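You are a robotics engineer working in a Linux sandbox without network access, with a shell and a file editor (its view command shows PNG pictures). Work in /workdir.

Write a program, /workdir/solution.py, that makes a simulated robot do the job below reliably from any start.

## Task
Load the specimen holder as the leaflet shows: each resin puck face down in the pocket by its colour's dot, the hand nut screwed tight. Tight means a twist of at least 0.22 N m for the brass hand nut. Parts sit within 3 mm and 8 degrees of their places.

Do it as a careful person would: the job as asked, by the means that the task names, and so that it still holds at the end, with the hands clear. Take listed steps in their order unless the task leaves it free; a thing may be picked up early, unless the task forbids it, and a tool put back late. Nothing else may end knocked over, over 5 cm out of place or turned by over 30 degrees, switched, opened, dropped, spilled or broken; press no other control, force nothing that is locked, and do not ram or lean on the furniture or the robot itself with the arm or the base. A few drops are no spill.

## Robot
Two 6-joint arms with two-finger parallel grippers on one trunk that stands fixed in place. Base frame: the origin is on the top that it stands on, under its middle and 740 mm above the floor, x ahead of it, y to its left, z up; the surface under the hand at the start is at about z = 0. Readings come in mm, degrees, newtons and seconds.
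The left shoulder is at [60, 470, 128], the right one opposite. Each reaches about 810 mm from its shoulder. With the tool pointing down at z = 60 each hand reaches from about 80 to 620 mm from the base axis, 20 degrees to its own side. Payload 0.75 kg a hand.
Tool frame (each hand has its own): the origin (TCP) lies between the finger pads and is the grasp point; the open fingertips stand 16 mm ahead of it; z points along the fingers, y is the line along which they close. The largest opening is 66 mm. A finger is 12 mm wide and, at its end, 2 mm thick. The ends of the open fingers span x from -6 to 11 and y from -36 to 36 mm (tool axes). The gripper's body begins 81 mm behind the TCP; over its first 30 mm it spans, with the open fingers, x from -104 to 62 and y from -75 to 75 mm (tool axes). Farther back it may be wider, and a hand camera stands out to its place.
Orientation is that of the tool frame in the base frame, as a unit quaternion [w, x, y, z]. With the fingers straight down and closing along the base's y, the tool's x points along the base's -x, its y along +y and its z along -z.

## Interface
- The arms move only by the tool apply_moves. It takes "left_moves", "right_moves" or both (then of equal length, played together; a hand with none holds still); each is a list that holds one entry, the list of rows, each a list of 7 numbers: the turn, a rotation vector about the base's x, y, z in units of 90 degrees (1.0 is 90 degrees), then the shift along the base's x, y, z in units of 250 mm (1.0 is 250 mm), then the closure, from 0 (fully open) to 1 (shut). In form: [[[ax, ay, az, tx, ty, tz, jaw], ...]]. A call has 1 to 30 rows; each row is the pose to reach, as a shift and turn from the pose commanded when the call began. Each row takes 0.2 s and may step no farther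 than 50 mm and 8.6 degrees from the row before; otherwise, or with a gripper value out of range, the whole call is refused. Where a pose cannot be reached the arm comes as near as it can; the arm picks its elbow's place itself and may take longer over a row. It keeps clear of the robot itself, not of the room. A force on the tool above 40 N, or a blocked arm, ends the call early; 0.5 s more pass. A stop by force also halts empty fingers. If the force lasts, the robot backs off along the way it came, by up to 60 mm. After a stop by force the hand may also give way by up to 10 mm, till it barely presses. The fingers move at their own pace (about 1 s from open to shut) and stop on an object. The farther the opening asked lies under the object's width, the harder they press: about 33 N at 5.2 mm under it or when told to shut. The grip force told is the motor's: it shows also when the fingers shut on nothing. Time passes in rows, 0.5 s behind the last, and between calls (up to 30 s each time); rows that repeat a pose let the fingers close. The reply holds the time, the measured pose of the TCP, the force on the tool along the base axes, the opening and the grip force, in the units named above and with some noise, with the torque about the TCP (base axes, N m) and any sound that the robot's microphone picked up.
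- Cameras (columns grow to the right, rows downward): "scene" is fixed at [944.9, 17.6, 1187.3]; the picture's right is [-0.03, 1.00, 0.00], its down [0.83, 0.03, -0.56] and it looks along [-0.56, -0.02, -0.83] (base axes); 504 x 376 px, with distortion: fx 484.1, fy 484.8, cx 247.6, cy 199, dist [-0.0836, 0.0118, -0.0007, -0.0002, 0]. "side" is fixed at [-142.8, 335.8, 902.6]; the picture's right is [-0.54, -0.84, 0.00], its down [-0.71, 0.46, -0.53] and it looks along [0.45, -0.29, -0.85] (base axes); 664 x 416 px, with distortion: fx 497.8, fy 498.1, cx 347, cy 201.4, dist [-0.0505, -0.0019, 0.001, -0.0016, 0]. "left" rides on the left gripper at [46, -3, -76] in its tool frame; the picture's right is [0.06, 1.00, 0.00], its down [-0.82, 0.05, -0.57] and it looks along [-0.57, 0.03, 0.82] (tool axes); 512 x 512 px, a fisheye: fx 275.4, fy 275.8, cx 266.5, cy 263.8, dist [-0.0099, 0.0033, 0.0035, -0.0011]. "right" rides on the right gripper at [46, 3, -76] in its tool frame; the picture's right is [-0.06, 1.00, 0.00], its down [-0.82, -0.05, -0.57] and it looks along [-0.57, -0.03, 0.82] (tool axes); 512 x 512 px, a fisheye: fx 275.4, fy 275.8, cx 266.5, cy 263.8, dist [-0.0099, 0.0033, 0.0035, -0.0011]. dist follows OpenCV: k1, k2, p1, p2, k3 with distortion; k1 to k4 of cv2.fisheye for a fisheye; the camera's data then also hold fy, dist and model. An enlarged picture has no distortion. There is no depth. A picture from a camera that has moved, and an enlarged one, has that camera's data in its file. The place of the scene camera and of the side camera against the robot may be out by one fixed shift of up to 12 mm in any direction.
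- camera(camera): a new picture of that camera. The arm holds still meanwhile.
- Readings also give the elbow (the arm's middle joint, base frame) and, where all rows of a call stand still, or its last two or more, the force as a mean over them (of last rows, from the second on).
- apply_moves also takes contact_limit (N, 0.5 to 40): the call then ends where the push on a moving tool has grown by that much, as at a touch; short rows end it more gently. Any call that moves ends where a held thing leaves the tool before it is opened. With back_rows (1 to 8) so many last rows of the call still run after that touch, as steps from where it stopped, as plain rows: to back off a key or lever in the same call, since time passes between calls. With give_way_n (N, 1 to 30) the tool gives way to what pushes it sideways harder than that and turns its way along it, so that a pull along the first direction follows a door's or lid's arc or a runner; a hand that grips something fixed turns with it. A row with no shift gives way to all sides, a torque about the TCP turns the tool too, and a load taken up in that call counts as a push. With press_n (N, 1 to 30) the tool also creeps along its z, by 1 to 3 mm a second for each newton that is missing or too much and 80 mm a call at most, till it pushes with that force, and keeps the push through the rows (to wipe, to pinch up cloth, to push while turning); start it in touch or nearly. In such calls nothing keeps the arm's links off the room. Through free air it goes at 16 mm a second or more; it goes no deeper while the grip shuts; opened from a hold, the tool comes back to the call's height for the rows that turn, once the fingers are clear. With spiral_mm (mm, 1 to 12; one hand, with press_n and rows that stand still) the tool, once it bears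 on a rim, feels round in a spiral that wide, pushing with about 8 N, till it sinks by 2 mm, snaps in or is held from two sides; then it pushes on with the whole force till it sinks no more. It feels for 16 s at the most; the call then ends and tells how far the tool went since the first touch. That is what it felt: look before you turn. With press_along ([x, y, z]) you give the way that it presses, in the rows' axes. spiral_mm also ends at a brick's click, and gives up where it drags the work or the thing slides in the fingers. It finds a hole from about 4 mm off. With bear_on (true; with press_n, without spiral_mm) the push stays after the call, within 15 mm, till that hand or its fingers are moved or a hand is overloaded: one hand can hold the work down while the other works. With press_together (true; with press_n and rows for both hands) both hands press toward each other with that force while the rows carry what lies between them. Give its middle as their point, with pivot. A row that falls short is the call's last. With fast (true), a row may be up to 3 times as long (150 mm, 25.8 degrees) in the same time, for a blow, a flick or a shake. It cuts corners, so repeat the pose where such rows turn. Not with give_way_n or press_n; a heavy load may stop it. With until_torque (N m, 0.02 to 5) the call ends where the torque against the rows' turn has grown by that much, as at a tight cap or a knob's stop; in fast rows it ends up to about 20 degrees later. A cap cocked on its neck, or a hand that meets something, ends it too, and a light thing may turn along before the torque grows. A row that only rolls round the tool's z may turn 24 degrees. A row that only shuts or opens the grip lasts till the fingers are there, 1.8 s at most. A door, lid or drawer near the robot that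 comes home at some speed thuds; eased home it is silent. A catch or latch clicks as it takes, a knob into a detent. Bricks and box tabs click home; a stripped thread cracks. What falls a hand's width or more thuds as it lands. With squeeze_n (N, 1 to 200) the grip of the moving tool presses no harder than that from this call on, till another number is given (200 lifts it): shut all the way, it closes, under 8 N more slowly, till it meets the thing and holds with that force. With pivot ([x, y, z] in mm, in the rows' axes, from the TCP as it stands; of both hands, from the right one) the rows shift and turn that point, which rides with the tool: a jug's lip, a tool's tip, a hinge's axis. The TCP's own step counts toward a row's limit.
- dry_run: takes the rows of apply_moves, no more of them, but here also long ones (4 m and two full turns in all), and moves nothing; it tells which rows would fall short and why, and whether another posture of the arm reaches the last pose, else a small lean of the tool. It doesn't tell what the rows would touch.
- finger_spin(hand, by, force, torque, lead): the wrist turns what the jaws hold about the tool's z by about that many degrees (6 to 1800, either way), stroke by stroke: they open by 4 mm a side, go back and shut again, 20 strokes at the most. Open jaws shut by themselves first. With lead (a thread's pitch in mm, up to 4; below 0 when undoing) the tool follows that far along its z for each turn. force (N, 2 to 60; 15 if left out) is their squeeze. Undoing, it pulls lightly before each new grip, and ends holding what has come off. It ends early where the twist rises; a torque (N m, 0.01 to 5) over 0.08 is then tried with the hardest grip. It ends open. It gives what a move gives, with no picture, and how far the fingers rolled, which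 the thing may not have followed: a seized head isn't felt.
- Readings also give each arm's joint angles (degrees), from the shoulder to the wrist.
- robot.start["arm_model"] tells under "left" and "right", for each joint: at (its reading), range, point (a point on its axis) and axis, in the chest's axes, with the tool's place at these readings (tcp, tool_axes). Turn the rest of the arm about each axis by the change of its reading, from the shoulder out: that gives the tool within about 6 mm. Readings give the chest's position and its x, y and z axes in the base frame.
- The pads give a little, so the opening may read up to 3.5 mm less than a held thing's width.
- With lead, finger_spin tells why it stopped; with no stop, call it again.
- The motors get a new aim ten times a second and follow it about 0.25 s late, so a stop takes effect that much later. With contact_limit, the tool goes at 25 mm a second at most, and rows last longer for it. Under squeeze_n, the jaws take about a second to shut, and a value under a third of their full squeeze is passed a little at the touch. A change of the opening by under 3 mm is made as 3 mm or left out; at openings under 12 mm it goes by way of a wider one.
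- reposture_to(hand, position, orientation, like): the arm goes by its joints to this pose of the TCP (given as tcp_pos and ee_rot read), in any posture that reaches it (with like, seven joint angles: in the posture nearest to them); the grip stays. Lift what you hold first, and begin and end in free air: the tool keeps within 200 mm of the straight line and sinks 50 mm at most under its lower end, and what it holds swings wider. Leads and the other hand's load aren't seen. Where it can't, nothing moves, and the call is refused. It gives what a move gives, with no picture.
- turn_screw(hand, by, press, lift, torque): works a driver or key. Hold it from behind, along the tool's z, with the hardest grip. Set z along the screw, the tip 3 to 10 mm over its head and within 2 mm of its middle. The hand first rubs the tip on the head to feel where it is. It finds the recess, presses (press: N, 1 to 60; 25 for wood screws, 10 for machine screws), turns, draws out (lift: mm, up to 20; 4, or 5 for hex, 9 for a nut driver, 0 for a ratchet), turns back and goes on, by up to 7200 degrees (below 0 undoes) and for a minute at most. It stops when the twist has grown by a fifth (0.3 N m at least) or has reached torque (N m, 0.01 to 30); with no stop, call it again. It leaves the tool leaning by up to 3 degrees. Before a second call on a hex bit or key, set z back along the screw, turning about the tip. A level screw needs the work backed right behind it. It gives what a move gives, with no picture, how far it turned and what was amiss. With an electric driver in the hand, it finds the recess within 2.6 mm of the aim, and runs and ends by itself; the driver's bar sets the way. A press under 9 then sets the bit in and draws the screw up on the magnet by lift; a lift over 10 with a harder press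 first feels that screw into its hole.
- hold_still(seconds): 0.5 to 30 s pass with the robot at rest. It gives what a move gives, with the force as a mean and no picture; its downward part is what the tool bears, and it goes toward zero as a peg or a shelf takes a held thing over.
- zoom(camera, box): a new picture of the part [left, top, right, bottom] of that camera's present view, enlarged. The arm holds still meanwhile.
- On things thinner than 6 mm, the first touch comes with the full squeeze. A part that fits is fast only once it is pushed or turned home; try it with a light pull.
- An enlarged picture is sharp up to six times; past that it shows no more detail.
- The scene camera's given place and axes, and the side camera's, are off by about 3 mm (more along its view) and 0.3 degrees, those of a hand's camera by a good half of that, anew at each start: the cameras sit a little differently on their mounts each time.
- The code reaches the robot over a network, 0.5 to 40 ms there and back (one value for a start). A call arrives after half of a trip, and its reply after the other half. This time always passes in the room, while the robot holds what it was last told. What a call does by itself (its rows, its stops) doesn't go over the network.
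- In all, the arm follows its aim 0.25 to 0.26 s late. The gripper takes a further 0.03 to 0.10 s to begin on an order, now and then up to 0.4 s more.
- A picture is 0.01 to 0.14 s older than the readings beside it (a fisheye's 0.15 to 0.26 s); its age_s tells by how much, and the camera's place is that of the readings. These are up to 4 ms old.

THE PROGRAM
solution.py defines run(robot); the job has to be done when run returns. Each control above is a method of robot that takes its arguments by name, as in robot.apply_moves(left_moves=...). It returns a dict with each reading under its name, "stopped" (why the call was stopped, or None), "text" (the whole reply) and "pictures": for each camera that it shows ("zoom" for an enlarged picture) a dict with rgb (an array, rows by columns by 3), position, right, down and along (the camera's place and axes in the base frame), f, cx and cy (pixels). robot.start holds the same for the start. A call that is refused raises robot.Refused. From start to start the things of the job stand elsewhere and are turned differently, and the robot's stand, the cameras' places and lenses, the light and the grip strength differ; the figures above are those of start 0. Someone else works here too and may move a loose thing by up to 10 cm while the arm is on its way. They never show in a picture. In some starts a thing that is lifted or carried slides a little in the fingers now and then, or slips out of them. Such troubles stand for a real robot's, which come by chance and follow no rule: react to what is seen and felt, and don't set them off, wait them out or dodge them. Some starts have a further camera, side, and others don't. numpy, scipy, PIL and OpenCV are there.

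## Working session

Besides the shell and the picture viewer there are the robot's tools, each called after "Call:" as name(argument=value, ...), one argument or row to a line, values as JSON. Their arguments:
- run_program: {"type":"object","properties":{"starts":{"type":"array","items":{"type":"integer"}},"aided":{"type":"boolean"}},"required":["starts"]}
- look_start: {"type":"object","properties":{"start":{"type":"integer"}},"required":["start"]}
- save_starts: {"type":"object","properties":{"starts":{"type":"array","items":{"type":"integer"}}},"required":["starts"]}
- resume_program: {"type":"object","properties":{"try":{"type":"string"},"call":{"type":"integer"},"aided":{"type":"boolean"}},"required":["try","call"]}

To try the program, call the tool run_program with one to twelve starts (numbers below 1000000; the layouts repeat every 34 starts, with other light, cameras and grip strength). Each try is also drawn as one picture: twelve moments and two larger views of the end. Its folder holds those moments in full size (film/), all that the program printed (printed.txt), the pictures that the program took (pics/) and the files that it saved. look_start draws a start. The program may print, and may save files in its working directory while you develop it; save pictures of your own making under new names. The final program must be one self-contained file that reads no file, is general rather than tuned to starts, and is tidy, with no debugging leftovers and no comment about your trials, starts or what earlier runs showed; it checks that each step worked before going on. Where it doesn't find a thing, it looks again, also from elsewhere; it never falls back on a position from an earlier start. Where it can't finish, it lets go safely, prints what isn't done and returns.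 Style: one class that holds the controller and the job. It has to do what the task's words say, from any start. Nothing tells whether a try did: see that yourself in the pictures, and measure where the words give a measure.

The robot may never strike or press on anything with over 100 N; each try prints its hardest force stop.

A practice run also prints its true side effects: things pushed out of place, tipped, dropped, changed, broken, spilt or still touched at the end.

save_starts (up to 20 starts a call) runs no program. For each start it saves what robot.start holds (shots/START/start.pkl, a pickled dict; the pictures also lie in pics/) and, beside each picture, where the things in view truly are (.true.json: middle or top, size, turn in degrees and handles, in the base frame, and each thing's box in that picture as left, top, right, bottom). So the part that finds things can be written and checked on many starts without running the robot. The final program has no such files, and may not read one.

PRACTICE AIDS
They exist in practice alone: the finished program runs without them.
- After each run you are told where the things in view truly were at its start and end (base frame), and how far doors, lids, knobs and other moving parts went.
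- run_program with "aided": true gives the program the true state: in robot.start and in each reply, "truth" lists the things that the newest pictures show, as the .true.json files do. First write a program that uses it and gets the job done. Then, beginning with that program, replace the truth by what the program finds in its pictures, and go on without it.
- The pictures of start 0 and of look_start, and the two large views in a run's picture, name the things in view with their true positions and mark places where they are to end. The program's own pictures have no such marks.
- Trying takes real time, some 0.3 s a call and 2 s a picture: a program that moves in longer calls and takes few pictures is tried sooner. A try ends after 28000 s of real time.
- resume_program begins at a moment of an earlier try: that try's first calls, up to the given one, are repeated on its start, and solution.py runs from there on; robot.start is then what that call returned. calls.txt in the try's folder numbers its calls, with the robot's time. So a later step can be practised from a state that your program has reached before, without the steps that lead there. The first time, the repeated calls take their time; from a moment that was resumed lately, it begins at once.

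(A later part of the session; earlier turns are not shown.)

```bash
cd /workdir; cat src/a_geometry.py src/b_shapes.py
```

```text
"""Load the specimen holder: pocket disc, six pucks, three pins, pressure plate, hand nut.

The hand cameras first survey the bench, which also calibrates both arms against the large
parts. Each part is then looked at closely, stood upright if need be, gripped, measured in the
fingers, lowered into its place and checked. Lengths are in mm and angles in degrees; poses are
4 x 4 matrices in the base frame, and twists are (x, y, z, turn x, turn y, turn z).
"""
from types import SimpleNamespace as Record

import cv2
import numpy as np
from numpy.linalg import inv, norm
from scipy.ndimage import gaussian_filter1d
from scipy.optimize import least_squares, linear_sum_assignment
from scipy.spatial import ConvexHull
from scipy.spatial.transform import Rotation


# ------------------------------------------------------------------ poses

def shift(x=0.0, y=0.0, z=0.0):
    x, y, z = np.broadcast_arrays(x, y, z)
    pose = np.tile(np.eye(4), x.shape + (1, 1))
    pose[..., :3, 3] = np.stack([x, y, z], -1)
    return pose


def turn(axis, degrees):
    angle = np.radians(degrees)
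    i, j = {"x": (1, 2), "y": (2, 0), "z": (0, 1)}[axis]
    pose = np.tile(np.eye(4), np.shape(angle) + (1, 1))
    pose[..., i, i] = pose[..., j, j] = np.cos(angle)
    pose[..., j, i] = np.sin(angle)
    pose[..., i, j] = -np.sin(angle)
    return pose


def pose_of(rotation, position):
    pose = shift(*position)
    pose[:3, :3] = rotation.as_matrix()
    return pose


def from_twist(twist):
    return pose_of(Rotation.from_rotvec(np.radians(twist[3:])), twist[:3])


def to_twist(pose):
    return np.concatenate([pose[..., :3, 3], Rotation.from_matrix(pose[..., :3, :3]).as_rotvec(degrees=True)], -1)


def twisted(pose, twist, middle):
    """The pose after a twist in its own axes about the given point."""
    return pose @ shift(*middle) @ from_twist(twist) @ shift(*-middle)


def carry(pose, points):
    return np.asarray(points, float) @ np.swapaxes(pose[..., :3, :3], -1, -2) + pose[..., None, :3, 3]


def unit(vectors):
    return vectors / (norm(vectors, axis=-1, keepdims=True) + 1e-12)


def polar(radius, degrees):
    return radius * np.stack([np.cos(np.radians(degrees)), np.sin(np.radians(degrees))], -1)


def bearing(vector):
    return np.degrees(np.arctan2(vector[..., 1], vector[..., 0]))


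def wrap(degrees, period=360.0):
    return (degrees + period / 2) % period - period / 2


def eased(count):
    """So many shares of a way, from just after its start to its end, slow at both ends."""
    part = np.arange(1, count + 1) / count
    return part * part * (3 - 2 * part)


def yaw_of(pose):
    return np.degrees(np.arctan2(pose[..., 1, 0] - pose[..., 0, 1], pose[..., 0, 0] + pose[..., 1, 1]))


def tilt_of(pose):
    return np.degrees(np.arccos(np.clip(pose[..., 2, 2], -1, 1)))


# ------------------------------------------------------------------ the arms

HANDS = ("left", "right")
SIDE = {"left": 1, "right": -1}
OTHER = {"left": "right", "right": "left"}
SHOULDER = {hand: np.array([60.0, 470.0 * side, 128.0]) for hand, side in SIDE.items()}
UPPER_ARM, ELBOW_OFFSET, FOREARM, WRIST_TO_TCP = 300.0, 60.0, 300.0, 200.0
DOWN = turn("y", 180)
FULL_OPENING = 66.0

# Sections of a finger in the tool frame: z, least x, most x, inner face, outer face.
FINGER = np.array([[16, 0, 10, -1.3, 1], [0, -6, 12, 0, 8], [-38, -21, 20, 4, 24],
                   [-52, -27, 28, 5.5, 26], [-74, -27, 30, 6.5, 28]], float)


def forward(hand, joints):
    """Tool pose for the joint angles (base, shoulder, elbow, forearm roll, wrist, tool roll)."""
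    q = np.moveaxis(joints, -1, 0)
    return (shift(*SHOULDER[hand]) @ turn("z", q[0]) @ turn("y", q[1])
            @ shift(ELBOW_OFFSET, 0, UPPER_ARM) @ turn("y", q[2]) @ shift(z=FOREARM)
            @ turn("z", q[3]) @ turn("y", q[4]) @ turn("z", q[5]) @ shift(z=WRIST_TO_TCP))


def inverse(hand, pose):
    """Elbow-up joint angles for tool poses; beyond its reach the arm comes out stretched."""
    wrist = pose[..., :3, 3] - WRIST_TO_TCP * pose[..., :3, 2] - SHOULDER[hand]
    upper, offset = np.hypot(UPPER_ARM, ELBOW_OFFSET), np.arctan2(ELBOW_OFFSET, UPPER_ARM)
    cosine = ((wrist ** 2).sum(-1) - upper ** 2 - FOREARM ** 2) / (2 * upper * FOREARM)
    bend = np.arccos(np.clip(cosine, -1, 1))
    slope = (np.arctan2(norm(wrist[..., :2], axis=-1), wrist[..., 2])
             - np.arctan2(FOREARM * np.sin(bend), upper + FOREARM * np.cos(bend)))
    base, shoulder, elbow = bearing(wrist), np.degrees(slope - offset), np.degrees(bend + offset)
    rest = turn("y", -shoulder - elbow) @ turn("z", -base) @ pose
    roll = np.degrees(np.arctan2(rest[..., 2, 1], -rest[..., 2, 0]))
    return np.stack([base, shoulder, elbow, bearing(rest[..., :3, 2]), tilt_of(rest), roll], -1)


def friction_lag(joints):
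    """How far each joint stays from its command while its angle grows, and while it shrinks."""
    upper, fore = np.radians(joints[..., 1]), np.radians(joints[..., 1] + joints[..., 2])
    lever = UPPER_ARM * np.sin(upper) + ELBOW_OFFSET * np.cos(upper) + FOREARM * np.sin(fore)
    lag = np.tile([[-0.15, 0.1, 0.03, -0.28, -0.27, -0.22], [0.15, 0, 0.95, 0.28, 0.22, 0.22]],
                  lever.shape + (1, 1))
    lag[..., 1, 1] = np.maximum(0.0045 * lever - 0.25, 0.4)
    return lag


def finger_corners(opening, side):
    return np.array([[x, side * (opening / 2 + y), z] for z, x0, x1, inner, outer in FINGER
                     for x in (x0, x1) for y in (inner, outer)])


# ------------------------------------------------------------------ the things

def rim(radius, z, at=(0, 0), half=(0, 0)):
    """Corners of a level circle or, with half sides, of a rectangle with round corners."""
    around = polar(1.0, np.arange(3.75, 360, 7.5))
    flat = np.add(at, radius * around + np.sign(around) * half)
    return np.column_stack([flat, np.full(len(flat), float(z))])


def solid(profile, at=(0, 0), half=(0, 0)):
    """A convex piece of a thing, given by (radius, z) pairs."""
    radii, heights = np.transpose(profile)
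    return Record(at=np.array(at, float), half=np.array(half, float), radius=radii.max(),
                  low=heights.min(), high=heights.max(),
                  cloud=np.vstack([rim(radius, z, at, half) for radius, z in profile]))


def trace(corners, step):
    """Evenly spaced points along a closed polygon, each with its tangent."""
    closed = np.vstack([corners, corners[:1]])
    sides = np.diff(closed, axis=0)
    run = np.r_[0, np.cumsum(norm(sides, axis=1))]
    count = max(10, int(run[-1] / step))
    places = (np.arange(count) + 0.5) * run[-1] / count
    index = np.searchsorted(run, places) - 1
    tangents = unit(sides[index])
    return np.hstack([closed[index] + tangents * (places - run[index])[:, None], tangents])


def shape(solids, above=(), below=(), holes=(), step=1.5, period=None):
    """A thing's solids, the lines that show from above and from below, and its through holes."""
    above = list(above) + [rim(radius, high, at) for at, radius, _, high in holes]
    lines = [np.vstack([np.zeros((0, 6))] + [trace(line, step) for line in side]) for side in (above, below)]
    bores = [Record(at=at, radius=radius, depth=high - low, edges=trace(rim(radius, low, at), step))
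             for at, radius, low, high in holes if radius > 5]
    return Record(solids=solids, above=lines[0], below=lines[1], bores=bores, step=step, period=period,
                  cloud=np.vstack([piece.cloud for piece in solids]),
                  middle=np.array([0, 0, (solids[0].low + solids[0].high) / 2]))


POCKETS = polar(52, np.arange(0, 360, 60))
DOTS = polar(74, np.arange(0, 360, 60))
PIN_HOLES = polar(64, np.array([30, 150, 270]))
DOWEL = polar(68, 90)
BOARD_TOP, BASE_TOP, DOWEL_TOP, STUD_TOP = 18.0, 12.0, 28.2, 75.0
DISC_TOP, PUCK_HEIGHT, SPIGOT, PIN_HEIGHT, PLATE_HEIGHT = 10.0, 24.0, 9.0, 40.0, 20.0

SHAPES = {
    "base": shape([solid([(12, 0.6), (12, 11.2)], half=(73, 73)),
                   solid([(4.8, BASE_TOP), (4.8, 73), (4, STUD_TOP)]),
                   solid([(2.8, BASE_TOP), (2.8, 22), (1.3, DOWEL_TOP)], DOWEL)],
                  [rim(4, STUD_TOP)], step=4, period=90),
    "disc": shape([solid([(80, 0), (80, 9.5)]), solid([(14.9, 10.5), (14.9, 22)])],
                  [rim(79.8, 9.7), rim(14.3, 22), rim(5.3, 22.5)] + [rim(4.7, 10.1, at) for at in DOTS],
                  holes=[(at, 15.7, 0.2, 9.1) for at in POCKETS] + [(at, 4.3, 0, 9.3) for at in PIN_HOLES]
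                  + [(DOWEL, 3.4, 0, 9.4)], step=4, period=60),
    "plate": shape([solid([(76, 0.75), (76, 5.25)]), solid([(14.8, 6.4), (14.8, 19.2)])],
                   [rim(14.2, 19.4), rim(5.4, 19.5)],
                   holes=[(at, 8, 0.9, 5.1) for at in POCKETS] + [(at, 6.55, 0.9, 5.1) for at in PIN_HOLES],
                   step=4, period=60),
    "board": shape([solid([(8, 0), (8, BOARD_TOP)], half=(102, 117))],
                   [rim(8, BOARD_TOP, half=(102, 117))], step=8, period=180),
    "puck": shape([solid([(14.2, 0), (15, 0.8), (15, PUCK_HEIGHT - 0.8), (14.2, PUCK_HEIGHT)])],
                  [rim(14.6, PUCK_HEIGHT - 0.4)], [rim(14.6, 0.4)]),
    "pin": shape([solid([(6, SPIGOT), (6, 35), (3.5, PIN_HEIGHT)]), solid([(2.8, 0), (3.9, 1.5), (3.9, SPIGOT)])],
                 [rim(3.5, PIN_HEIGHT)], step=1),
    "nut": shape([solid([(17.7, 4), (17.7, 16)]), solid([(13, 0), (13, 4)])],
                 [rim(17.3, 16), rim(5, 16)], [rim(13, 0), rim(5, 0)]),
}


def outline(piece, eye, step):
    """Points and tangents of a solid's silhouette as seen from the eye, in the thing's frame."""
    rays = piece.cloud - eye
    ahead = unit(rays.mean(0))
    right = unit(np.cross(ahead, np.eye(3)[np.argmin(abs(ahead))]))
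    flat = rays @ np.column_stack([right, np.cross(ahead, right)]) / np.maximum(rays @ ahead, 1)[:, None]
    return trace(piece.cloud[cv2.convexHull(np.float32(flat * 1e3), returnPoints=False)[:, 0]], step)


def behind(solids, points, eye, margin):
    """Which points the solids, grown by the margin, hide from the eye; all in the thing's frame."""
    rays = eye - points
    rays[abs(rays[:, 2]) < 1e-6, 2] = 1e-6
    hidden = np.zeros(len(points), bool)
    for piece in solids:
        ends = (np.array([[piece.low - margin], [piece.high + margin]]) - points[:, 2]) / rays[:, 2]
        first, last = np.maximum(ends.min(0), 0), np.minimum(ends.max(0), 1)
        start = points[:, :2] - piece.at
        nearest = -(start * rays[:, :2]).sum(1) / ((rays[:, :2] ** 2).sum(1) + 1e-9)
        flat = start + np.minimum(np.maximum(nearest, first), last)[:, None] * rays[:, :2]
        gap = norm(np.maximum(abs(flat) - piece.half, 0), axis=1) - piece.radius
        hidden |= (first < last) & (gap < margin)
    return hidden


def edges_of(form, eye):
    """The edges of a shape that the eye sees when nothing else is in the way."""
    edges = np.vstack([outline(piece, eye, form.step) for piece in form.solids]
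                      + [form.above[form.above[:, 2] < eye[2] - 8], form.below[form.below[:, 2] > eye[2] + 8]])
    found = [edges[~behind(form.solids, edges[:, :3], eye, -0.95)]]
    for bore in form.bores:
        rays = eye - bore.edges[:, :3]
        mouth = bore.edges[:, :3] + rays * bore.depth / np.maximum(rays[:, 2:], 1)
        found.append(bore.edges[(norm(mouth[:, :2] - bore.at, axis=1) < bore.radius - 1)
                                & ~behind(form.solids[1:], mouth, eye, 0)])
    return np.vstack(found)
```

```bash
cd /workdir; cat src/c_pictures.py src/d_class.py
```

```text
# ------------------------------------------------------------------ pictures

def lens_of(picture):
    return Record(focal=np.array([picture["f"], picture.get("fy", picture["f"])]),
                  centre=np.array([picture["cx"], picture["cy"]]),
                  fisheye=np.r_[picture["dist"][::-1], 1] if picture.get("model") == "fisheye" else None)


def to_pixels(view, points):
    """Pixels of points given in the camera's frame."""
    if view.fisheye is None:
        flat = points[..., :2] / np.maximum(points[..., 2:], 1e-3)
    else:
        radius = np.hypot(points[..., 0], points[..., 1]) + 1e-9
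        angle = np.arctan2(radius, points[..., 2])
        flat = points[..., :2] * (angle * np.polyval(view.fisheye, angle ** 2) / radius)[..., None]
    return flat * view.focal + view.centre


def to_rays(view, pixels):
    """Unit rays of pixels, in the camera's frame."""
    flat = (pixels - view.centre) / view.focal
    if view.fisheye is None:
        return unit(np.concatenate([flat, np.ones_like(flat[..., :1])], -1))
    angle = radius = norm(flat, axis=-1, keepdims=True)
    for _ in range(3):
        angle = radius / np.polyval(view.fisheye, angle ** 2)
    return np.concatenate([unit(flat) * np.sin(angle), np.cos(angle)], -1)


def sample(image, pixels):
    """The image's values at any array of pixels, zero outside of it."""
    flat = np.float32(np.clip(pixels, -9, 9999)).reshape(-1, 2)
    padded = np.vstack([flat, np.zeros((1024 - len(flat) % 1024, 2), np.float32)])
    values = cv2.remap(image, padded.reshape(-1, 1024, 2), None, cv2.INTER_LINEAR)
    return values.reshape(len(padded), -1)[:len(flat)].reshape(pixels.shape[:-1] + image.shape[2:])


TONE_AXES = np.float32([[1 / 3, 1 / 3, 1 / 3], [1, -1, 0], [0.5, 0.5, -1]])


def tone_of(rgb):
    """Log brightness, red against green and yellow against blue."""
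    return np.log(np.float32(rgb) + 25) @ TONE_AXES.T


def clear_pixels(view, opening):
    """Mask of the picture without the fingers, the gripper's body and the dark corners."""
    height, width = view.rgb.shape[:2]
    grid = np.stack(np.meshgrid(np.arange(0.5, width, 2), np.arange(0.5, height, 2)), -1)
    rays = to_rays(view, grid)
    clear = (rays[..., 2] > 0.5) & (rays[..., 1] < 0.68)
    rays = rays @ view.mount[:3, :3].T
    for side in (-1, 1):
        faces = ConvexHull(finger_corners(opening, side)).equations
        slope = rays @ faces[:, :3].T
        crossing = (1.5 - faces[:, 3] - faces[:, :3] @ view.mount[:3, 3]) / (slope + 1e-12)
        enter = np.where(slope < 0, crossing, 0).max(-1)
        clear &= enter > np.where(slope > 0, crossing, np.inf).min(-1)
    clear = cv2.resize(np.uint8(clear), (width, height), interpolation=cv2.INTER_NEAREST)
    return 255 * cv2.erode(clear, np.ones((5, 5), np.uint8), borderValue=0)


def is_clear(view, pixels):
    return sample(view.clear, pixels) > 250


def project_edges(view, pose, edges):
    """Pixels and picture normals of edges, for a thing's pose in the camera's frame."""
    points = carry(pose, edges[:, :3])
    pixels = to_pixels(view, points)
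    along = unit(to_pixels(view, points + 0.2 * edges[:, 3:] @ pose[:3, :3].T) - pixels)
    return pixels, along[:, ::-1] * [1, -1]


def probe(view, pixels, normals, reach):
    """Offset to the likeliest edge within reach along each normal, and that edge's strength."""
    width = max(0.9, reach / 7)
    count = int(2 * reach / width) + 4
    offsets = np.arange(-count, count + 1) * width / 2
    line = pixels[:, None] + offsets[:, None] * normals[:, None]
    aside = 1.5 * width * normals[:, None, ::-1] * [1, -1]
    profile = sum(np.float32(sample(view.rgb, line + k * aside)) for k in (-1, 0, 1)) / 3 + 25
    profile = profile / profile.mean(1, keepdims=True) @ TONE_AXES.T
    strength = 5 * norm(gaussian_filter1d(profile, 2, axis=1, order=1, mode="nearest"), axis=2)
    left, middle, right = strength[:, :-2], strength[:, 1:-1], strength[:, 2:]
    peaks = middle * ((middle >= left) & (middle > right) & (abs(offsets[1:-1]) <= reach))
    best = np.argmax(peaks * np.exp(-2 * (offsets[1:-1] / reach) ** 2), axis=1)
    at = np.arange(len(best)), best
    fine = (left[at] - right[at]) / np.minimum(left[at] - 2 * middle[at] + right[at], -1e-9)
    return offsets[1:-1][best] + np.clip(fine, -1, 1) * width / 4, peaks[at]


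def pixel_slopes(view, pose, points, normals, middle):
    """How far the points move along their normals for a twist of the thing about its middle."""
    seen = carry(pose, points)
    pixels = to_pixels(view, seen)
    push = np.column_stack([((to_pixels(view, seen + 0.01 * pose[:3, k]) - pixels) * normals).sum(1)
                            for k in range(3)]) / 0.01
    return np.hstack([push, np.radians(np.cross(points - middle, push))])


def line_field(tone, clear):
    """Each pixel's edge direction as a doubled angle, with a length that saturates."""
    dx, dy = (cv2.Sobel(tone, cv2.CV_32F, k, 1 - k, scale=1 / 8) for k in (1, 0))
    field = np.dstack([(dx * dx - dy * dy).sum(2), 2 * (dx * dy).sum(2)])
    size = np.sqrt(norm(field, axis=2, keepdims=True)) + 1e-6
    inner = cv2.erode(np.uint8(clear), np.ones((3, 3), np.uint8))
    return field / (size * (size + 0.025)) * inner[..., None]


def stencil(edges, yaw, cell):
    """Level edges, turned by yaw, as a sparse line field."""
    rotation = turn("z", yaw)[:2, :2]
    places = np.rint(edges[:, :2] @ rotation.T / cell).astype(int)
    half = int(norm(edges[:, :2], axis=1).max() / cell) + 2
    image = np.zeros((2 * half + 1, 2 * half + 1, 2), np.float32)
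    np.add.at(image, (places[:, 1] + half, places[:, 0] + half), -polar(1, 2 * (bearing(edges[:, 3:]) + yaw)))
    return image / len(edges)


def level_grid(low, high, z, cell):
    """Points of a level rectangle; columns run along x and rows along y."""
    x, y = np.meshgrid(np.arange(low[0], high[0], cell), np.arange(low[1], high[1], cell))
    return np.dstack([x, y, np.full_like(x, z)]).astype(float)


def peaks_of(score, count, apart):
    """Row and column of the highest peaks that lie at least so many cells apart."""
    score, found = np.float32(score), []
    for _ in range(count):
        row, column = np.unravel_index(np.argmax(score), score.shape)
        found.append((row, column))
        score = cv2.circle(score.copy(), (int(column), int(row)), int(apart), -1e9, -1)
    return found


# ------------------------------------------------------------------ the controller and the job

BENCH = np.array([[100.0, -500.0], [540.0, 500.0]])
LARGE = {"base": 0.0, "disc": BOARD_TOP, "plate": BOARD_TOP}

# Spread of an arm's unknown errors: joint zeros, the camera's seat, the foot's height and tilt.
ERROR_SPREAD = np.array([0.8, 0.6, 0.6, 2.5, 2.5, 2.5, 1.2, 1.2, 1.8, 0.15, 0.15, 0.15, 1, 0.25, 0.25])


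# Survey poses of the left hand, mirrored for the right: x, y, z, yaw, lean ahead, lean aside.
SURVEY = [(340, 240, 215, 0, -10, 0), (400, 270, 180, 50, -15, 0), (330, 170, 130, -25, 10, 15),
          (330, 30, 190, -40, -5, 0), (290, 50, 170, -120, 5, 0), (230, 210, 190, -135, -15, 0),
          (260, 310, 170, -80, 0, 0), (330, 330, 200, 20, 10, 0)]
REST = {hand: shift(270, 440 * side, 250) @ DOWN for hand, side in SIDE.items()}


class Setback(Exception):
    """A step that did not work out this time."""


class Loader:
    def __init__(self, robot):
        self.robot = robot
        self.reading = robot.start
        self.things = {}
        self.arms = {}
        for hand in HANDS:
            picture = robot.start["pictures"][hand]
            self.arms[hand] = Record(
                mount=inv(self.read_pose(hand)) @ self.picture_pose(picture), lens=lens_of(picture),
                size=len(picture["rgb"]), white=None, error=np.zeros(len(ERROR_SPREAD)),
                lag=np.zeros((2, 6)), command=None, closure=0.0, held=None, grip=None)

    # -------------------------------------------------------------- where the hands and cameras are

    def read_pose(self, hand):
        w, x, y, z = self.reading[hand + "_ee_rot"]
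        return pose_of(Rotation.from_quat([x, y, z, w]), self.reading[hand + "_tcp_pos"])

    @staticmethod
    def picture_pose(picture):
        axes = np.column_stack([picture["right"], picture["down"], picture["along"]])
        return pose_of(Rotation.from_matrix(axes), picture["position"])

    def stand(self, hand):
        """Where the arm's foot truly is against where it is meant to be."""
        z, roll, pitch = self.arms[hand].error[12:]
        return twisted(np.eye(4), np.array([0, 0, z, roll, pitch, 0]), SHOULDER[hand])

    def true_pose(self, hand, joints):
        return self.stand(hand) @ forward(hand, joints + self.arms[hand].error[:6])

    def joints_for(self, hand, pose):
        """The joint readings at which the tool truly has this pose."""
        return inverse(hand, inv(self.stand(hand)) @ pose) - self.arms[hand].error[:6]

    def joints(self, hand):
        return inverse(hand, self.read_pose(hand))

    def tool(self, hand):
        return self.true_pose(hand, self.joints(hand))

    def camera_seat(self, hand):
        return self.arms[hand].mount @ from_twist(self.arms[hand].error[6:12])

    def eye(self, view):
        return self.true_pose(view.hand, view.joints) @ self.camera_seat(view.hand)

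    def make_view(self, hand, picture):
        tool = self.picture_pose(picture) @ inv(self.arms[hand].mount)
        view = Record(hand=hand, rgb=picture["rgb"], joints=inverse(hand, tool),
                      mount=self.camera_seat(hand), **vars(lens_of(picture)))
        view.clear = clear_pixels(view, self.reading[hand + "_opening"])
        return view

    def pixels(self, view, points):
        return to_pixels(view, carry(inv(self.eye(view)), points))
```

```bash
cd /workdir; cat src/e_fit.py src/f_motion.py
```

```text
    # -------------------------------------------------------------- fitting shapes to pictures

    def hidden(self, points, eye, but):
        """Which points the known things hide from the eye."""
        hidden = np.zeros(len(points), bool)
        for name, thing in self.things.items():
            if name != but:
                back = inv(thing.pose)
                hidden |= behind(thing.form.solids, carry(back, points), carry(back, [eye])[0], thing.margin)
        return hidden

    def measure(self, name, form, pose, view, reach):
        """Offsets in mm from the shape's visible edges to the edges in one view."""
        eye = self.eye(view)
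        seen = inv(eye) @ pose
        origin = inv(seen)[:3, 3]
        edges = edges_of(form, origin)
        total = len(edges)
        pixels, normals = project_edges(view, seen, edges)
        keep = is_clear(view, pixels) & ~self.hidden(carry(pose, edges[:, :3]), eye[:3, 3], name)
        if keep.sum() < 8:
            return None
        points, pixels, normals = edges[keep, :3], pixels[keep], normals[keep]
        scale = view.focal[0] / np.median(norm(points - origin, axis=1))
        offsets, strength = probe(view, pixels, normals, max(2.0, reach * scale))
        return Record(offsets=offsets / scale, trust=strength ** 2 / (strength ** 2 + 0.05 ** 2),
                      slopes=pixel_slopes(view, seen, points, normals, form.middle) / scale,
                      noise=np.hypot(0.5 / scale, 0.15), reach=max(2.0 / scale, reach),
                      share=len(points) / total, pixels=pixels)

    def fit(self, name, form, pose, views, spread, reaches, slack=0.5):
        """Pull a pose onto the edges in the views.

        The spread tells how far each part of the pose may be off, and the slack how far each
        view's own place may be. Gives the pose, the share of edges that agree and how much of
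        the shape was in sight.
        """
        weights = np.r_[spread, np.full(3 * len(views), slack)] ** -2.0
        state = np.zeros(len(weights))
        for reach in reaches:
            now = twisted(pose, state[:6], form.middle)
            seen = [(k, self.measure(name, form, now @ shift(*state[6 + 3 * k:9 + 3 * k]), view, reach))
                    for k, view in enumerate(views)]
            seen = [(k, edges) for k, edges in seen if edges]
            if not seen:
                return Record(pose=pose, quality=0.0, share=0.0)
            slopes = np.vstack([np.hstack([e.slopes, np.kron(np.eye(len(views))[k], e.slopes[:, :3])])
                                for k, e in seen])
            offsets = np.concatenate([e.offsets for _, e in seen])
            trust = np.concatenate([e.trust for _, e in seen])
            noise, span, worth = np.vstack([np.tile([e.noise, e.reach, 30 * e.share / len(e.offsets)],
                                                    (len(e.offsets), 1)) for _, e in seen]).T
            step = np.zeros(len(state))
            for width in (span / 2, span / 3, span / 4, span / 4):
                weight = worth * trust / noise ** 2 / (1 + ((offsets - slopes @ step) / width) ** 2) ** 2
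                information = (slopes.T * weight) @ slopes
                step = np.linalg.solve(information + np.diag(weights),
                                       (slopes.T * weight) @ offsets - weights * state)
            state += step
        agree = trust * (abs(offsets - slopes @ step) < 1.8 * noise)
        return Record(pose=twisted(pose, state[:6], form.middle), quality=np.average(agree, weights=worth),
                      share=sum(e.share for _, e in seen), information=information[:6, :6])

    def plan_view(self, view, grid):
        """Tones of the grid's points in a view, and where they are in plain sight."""
        eye = self.eye(view)
        pixels = to_pixels(view, carry(inv(eye), grid))
        steep = unit(eye[:3, 3] - grid)[..., 2] > 0.55
        return tone_of(sample(view.rgb, pixels)), is_clear(view, pixels) & steep

    def match_level(self, form, views, area, foot, yaws, sizes=(1,), count=1, apart=40):
        """Likely poses of a large flat thing that has its middle within the area."""
        body, cell = form.solids[0], 2.0
        edges = np.vstack([trace(rim(body.radius, body.high, half=body.half), form.step),
                           form.above[abs(form.above[:, 2] - body.high) < 1]])
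        border = body.radius + norm(body.half) + 10
        grid = level_grid(area[0] - border, area[1] + border, foot + body.high, cell)
        plans = [self.plan_view(view, grid) for view in views]
        field = sum(line_field(*plan) for plan in plans) / np.maximum(sum(c for _, c in plans), 1)[..., None]
        field = cv2.GaussianBlur(np.float32(field), (0, 0), 1.3)
        best, turned = np.full(grid.shape[:2], -1.0), np.zeros(grid.shape[:2])
        for yaw in yaws:
            for size in sizes:
                pattern = stencil(edges, yaw, cell / size)
                half = len(pattern) // 2
                score = cv2.matchTemplate(np.pad(field, [(half, half)] * 2 + [(0, 0)]), pattern, cv2.TM_CCORR)
                turned[score > best] = yaw
                best = np.maximum(best, score)
        best[((grid[..., :2] < area[0]) | (grid[..., :2] > area[1])).any(-1)] = -1
        return [shift(*grid[at][:2], foot) @ turn("z", turned[at]) for at in peaks_of(best, count, apart / cell)]

    # -------------------------------------------------------------- calibration

    def sight(self, name, view, search):
        """A large part's pose in one camera's frame, however wrong that camera's place is."""
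        form = SHAPES[name]
        if name not in self.things:
            guesses = self.match_level(form, [view], BENCH + [[80, 100], [-80, -100]], LARGE[name],
                                       np.arange(0, form.period, 5), (0.94, 1, 1.06), count=2)
        elif search:
            pose = self.things[name].pose
            guesses = self.match_level(form, [view], pose[:2, 3] + np.array([[-55], [55]]), LARGE[name],
                                       yaw_of(pose) + np.arange(-8, 9, 4), (0.95, 1, 1.05))
        else:
            guesses = [self.things[name].pose]
        reaches = (8, 8, 6, 5, 4, 3, 2, 1.5, 1) if search else (4, 3, 2, 1.5, 1)
        fits = [self.fit(name, form, guess, [view], [20, 20, 20, 6, 6, 6], reaches, 0.01) for guess in guesses]
        best = max(fits, key=lambda fit: fit.quality * min(fit.share, 0.7))
        steep = unit(self.eye(view)[:3, 3] - best.pose[:3, 3])[2] > 0.65
        if best.quality < 0.6 or best.share < 0.6 or tilt_of(best.pose) > 12 or not steep:
            return None
        if name not in self.things:
            self.add(name, name, shift(*best.pose[:2, 3], LARGE[name]) @ turn("z", yaw_of(best.pose)))
        spread = inv(best.information + 1e-3 * np.eye(6)) + np.diag([0.3, 0.3, 0.3, 0.15, 0.15, 0.1]) ** 2
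        return Record(name=name, view=view, seen=inv(self.eye(view)) @ best.pose,
                      whiten=np.linalg.cholesky(inv(spread)).T)

    def calibrate(self, sightings):
        """Find the arms' errors and the large parts' places that explain all the sightings."""
        sightings = sorted(sightings, key=lambda s: s.view.hand)
        names = sorted({s.name for s in sightings})
        joints = [np.reshape([s.view.joints for s in sightings if s.view.hand == hand], (-1, 6)) for hand in HANDS]
        which = [names.index(s.name) for s in sightings]
        middles = np.array([shift(*SHAPES[s.name].middle) for s in sightings])
        periods = np.array([SHAPES[s.name].period for s in sightings])
        seen, whiten = np.array([s.seen for s in sightings]), np.array([s.whiten for s in sightings])

        def residuals(values):
            errors, places = np.split(values.copy(), [2 * len(ERROR_SPREAD)])
            errors, (x, y, z, yaw) = errors.reshape(2, -1), places.reshape(-1, 4).T
            poses = shift(x, y, z) @ turn("z", yaw)
            for name, pose in zip(names, poses):
                self.things[name].pose = pose
            for hand, error in zip(HANDS, errors):
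                self.arms[hand].error = error
            found = np.concatenate([self.true_pose(hand, q) @ self.camera_seat(hand)
                                    for hand, q in zip(HANDS, joints)]) @ seen
            apart = yaw_of(found) - yaw[which]
            alike = poses[which] @ turn("z", apart - wrap(apart, periods))
            miss = np.einsum("kij,kj->ki", whiten, to_twist(inv(found @ middles) @ alike @ middles))
            miss /= (1 + (miss ** 2).sum(1, keepdims=True) / 16) ** 0.4
            return np.r_[(errors / ERROR_SPREAD).ravel(), miss.ravel(),
                         np.arcsinh(5 * (z - [LARGE[name] for name in names]))]

        start = np.concatenate([self.arms[hand].error for hand in HANDS]
                               + [np.r_[self.things[n].pose[:3, 3], yaw_of(self.things[n].pose)] for n in names])
        residuals(least_squares(residuals, start, method="lm", ftol=1e-3, max_nfev=8 * len(start)).x)

    def add(self, name, kind, pose):
        self.things[name] = Record(kind=kind, form=SHAPES[kind], pose=pose, margin=-0.5)

    # -------------------------------------------------------------- moving

    def call(self, control, **arguments):
        reply = getattr(self.robot, control)(**arguments)
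        if "left_tcp_pos" in reply:
            self.reading = reply
        return reply

    def resync(self, hand):
        """Command the pose that the hand has, so that its command is known."""
        joints = self.joints(hand)
        command = forward(hand, joints - friction_lag(joints).mean(0))
        x, y, z, w = Rotation.from_matrix(command[:3, :3]).as_quat().tolist()
        self.call("reposture_to", hand=hand, position=command[:3, 3].tolist(), orientation=[w, x, y, z],
                  like=list(self.reading[hand + "_joint angles"]))
        self.arms[hand].command = command

    def rows(self, hand, poses):
        arm = self.arms[hand]
        turns = Rotation.from_matrix(poses[:, :3, :3] @ arm.command[:3, :3].T).as_rotvec(degrees=True)
        shifts = poses[:, :3, 3] - arm.command[:3, 3]
        return {hand + "_moves": [np.column_stack([turns / 90, shifts / 250,
                                                   np.full(len(poses), arm.closure)]).tolist()]}

    def send(self, hand, commands, **limits):
        """Play joint commands. A move that is stopped or falls short raises Setback."""
        arm = self.arms[hand]
        commands = np.vstack([inverse(hand, arm.command), commands])
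        while True:
            poses = forward(hand, commands)
            steps = to_twist(inv(poses[:-1]) @ poses[1:])
            long = np.flatnonzero((norm(steps[:, :3], axis=1) > 48) | (norm(steps[:, 3:], axis=1) > 8.3))
            if not len(long):
                break
            commands = np.insert(commands, long + 1, (commands[long] + commands[long + 1]) / 2, axis=0)
        for batch in np.array_split(poses[1:], (len(poses) + 28) // 30):
            reply = self.call("apply_moves", **self.rows(hand, batch), **limits)
            arm.command = batch[-1]
            trouble = reply["stopped"] or next((key for key in reply if "out of reach" in key), None)
            if trouble:
                self.resync(hand)
                raise Setback(f"the {hand} hand stopped: {trouble}")

    def follow(self, hand, path, learn=False):
        """Lead the joints along a path, commanding ahead of each by what its friction holds back."""
        arm = self.arms[hand]
        start = self.joints(hand)
        path = np.vstack([path, path[-1]])
        sense = np.clip(np.diff(np.vstack([start, path]), axis=0) / 0.02, -1, 1)
        sense[-1] = np.clip((path[-1] - np.vstack([start, path])[max(len(path) - 5, 0)]) / 0.04, -1, 1)
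        path, sense = np.vstack([path, path[-1], path[-1]]), np.vstack([sense, sense[-1], np.zeros(6)])
        rising, falling = np.moveaxis(friction_lag(path) + arm.lag, 1, 0)
        self.send(hand, path - rising * (1 + sense) / 2 - falling * (1 - sense) / 2)
        if learn:
            miss = np.clip(self.joints(hand) - path[-1], -0.4, 0.4)
            arm.lag = np.clip(arm.lag + 0.6 * miss * [sense[-2] > -0.99, sense[-2] < 0.99], -0.8, 0.8)

    def line(self, hand, start, end, pace=12.0):
        """Joint path of a straight move that eases in and out, at about pace mm a row."""
        twist = to_twist(inv(start) @ end)
        count = int(max(norm(twist[:3]), 4 * norm(twist[3:])) / pace + 1.7)
        return self.joints_for(hand, np.array([start @ from_twist(twist * part) for part in eased(count)]))

    def glide(self, hand, target, pace=12.0, learn=True):
        self.follow(hand, self.line(hand, self.tool(hand), target, pace), learn)

    def settle(self, hand, target, tolerance=0.35):
        """Correct in free air till the tool is at the target."""
        for _ in range(6):
            miss = to_twist(inv(target) @ self.tool(hand))
            if norm(miss[:3]) < tolerance and norm(miss[3:]) < 1.5 * tolerance:
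                return
            self.glide(hand, target)

    def set_fingers(self, hand, opening, squeeze=200):
        """Open the fingers to so many mm, or with 0 shut them; gives the opening reached."""
        arm = self.arms[hand]
        arm.closure = float(np.clip(1 - opening / FULL_OPENING, 0, 1))
        self.send(hand, [inverse(hand, arm.command)] * 3, squeeze_n=squeeze)
        return self.reading[hand + "_opening"]

    def picture(self, hand, centre=None, radius=None):
        """A whole picture of the hand's camera, or an enlarged one of a ball in the room."""
        if centre is None:
            return self.make_view(hand, self.call("camera", camera=hand)["pictures"][hand])
        lens, size = self.arms[hand].lens, self.arms[hand].size
        seen = carry(inv(self.tool(hand) @ self.camera_seat(hand)), [centre])[0]
        half = np.clip(lens.focal[0] * radius / norm(seen), size / 12, size / 2 - 1)
        middle = np.clip(to_pixels(lens, seen), half, size - half)
        box = [int(value) for value in np.r_[middle - half, middle + half]]
        return self.make_view(hand, self.call("zoom", camera=hand, box=box)["pictures"]["zoom"])
```

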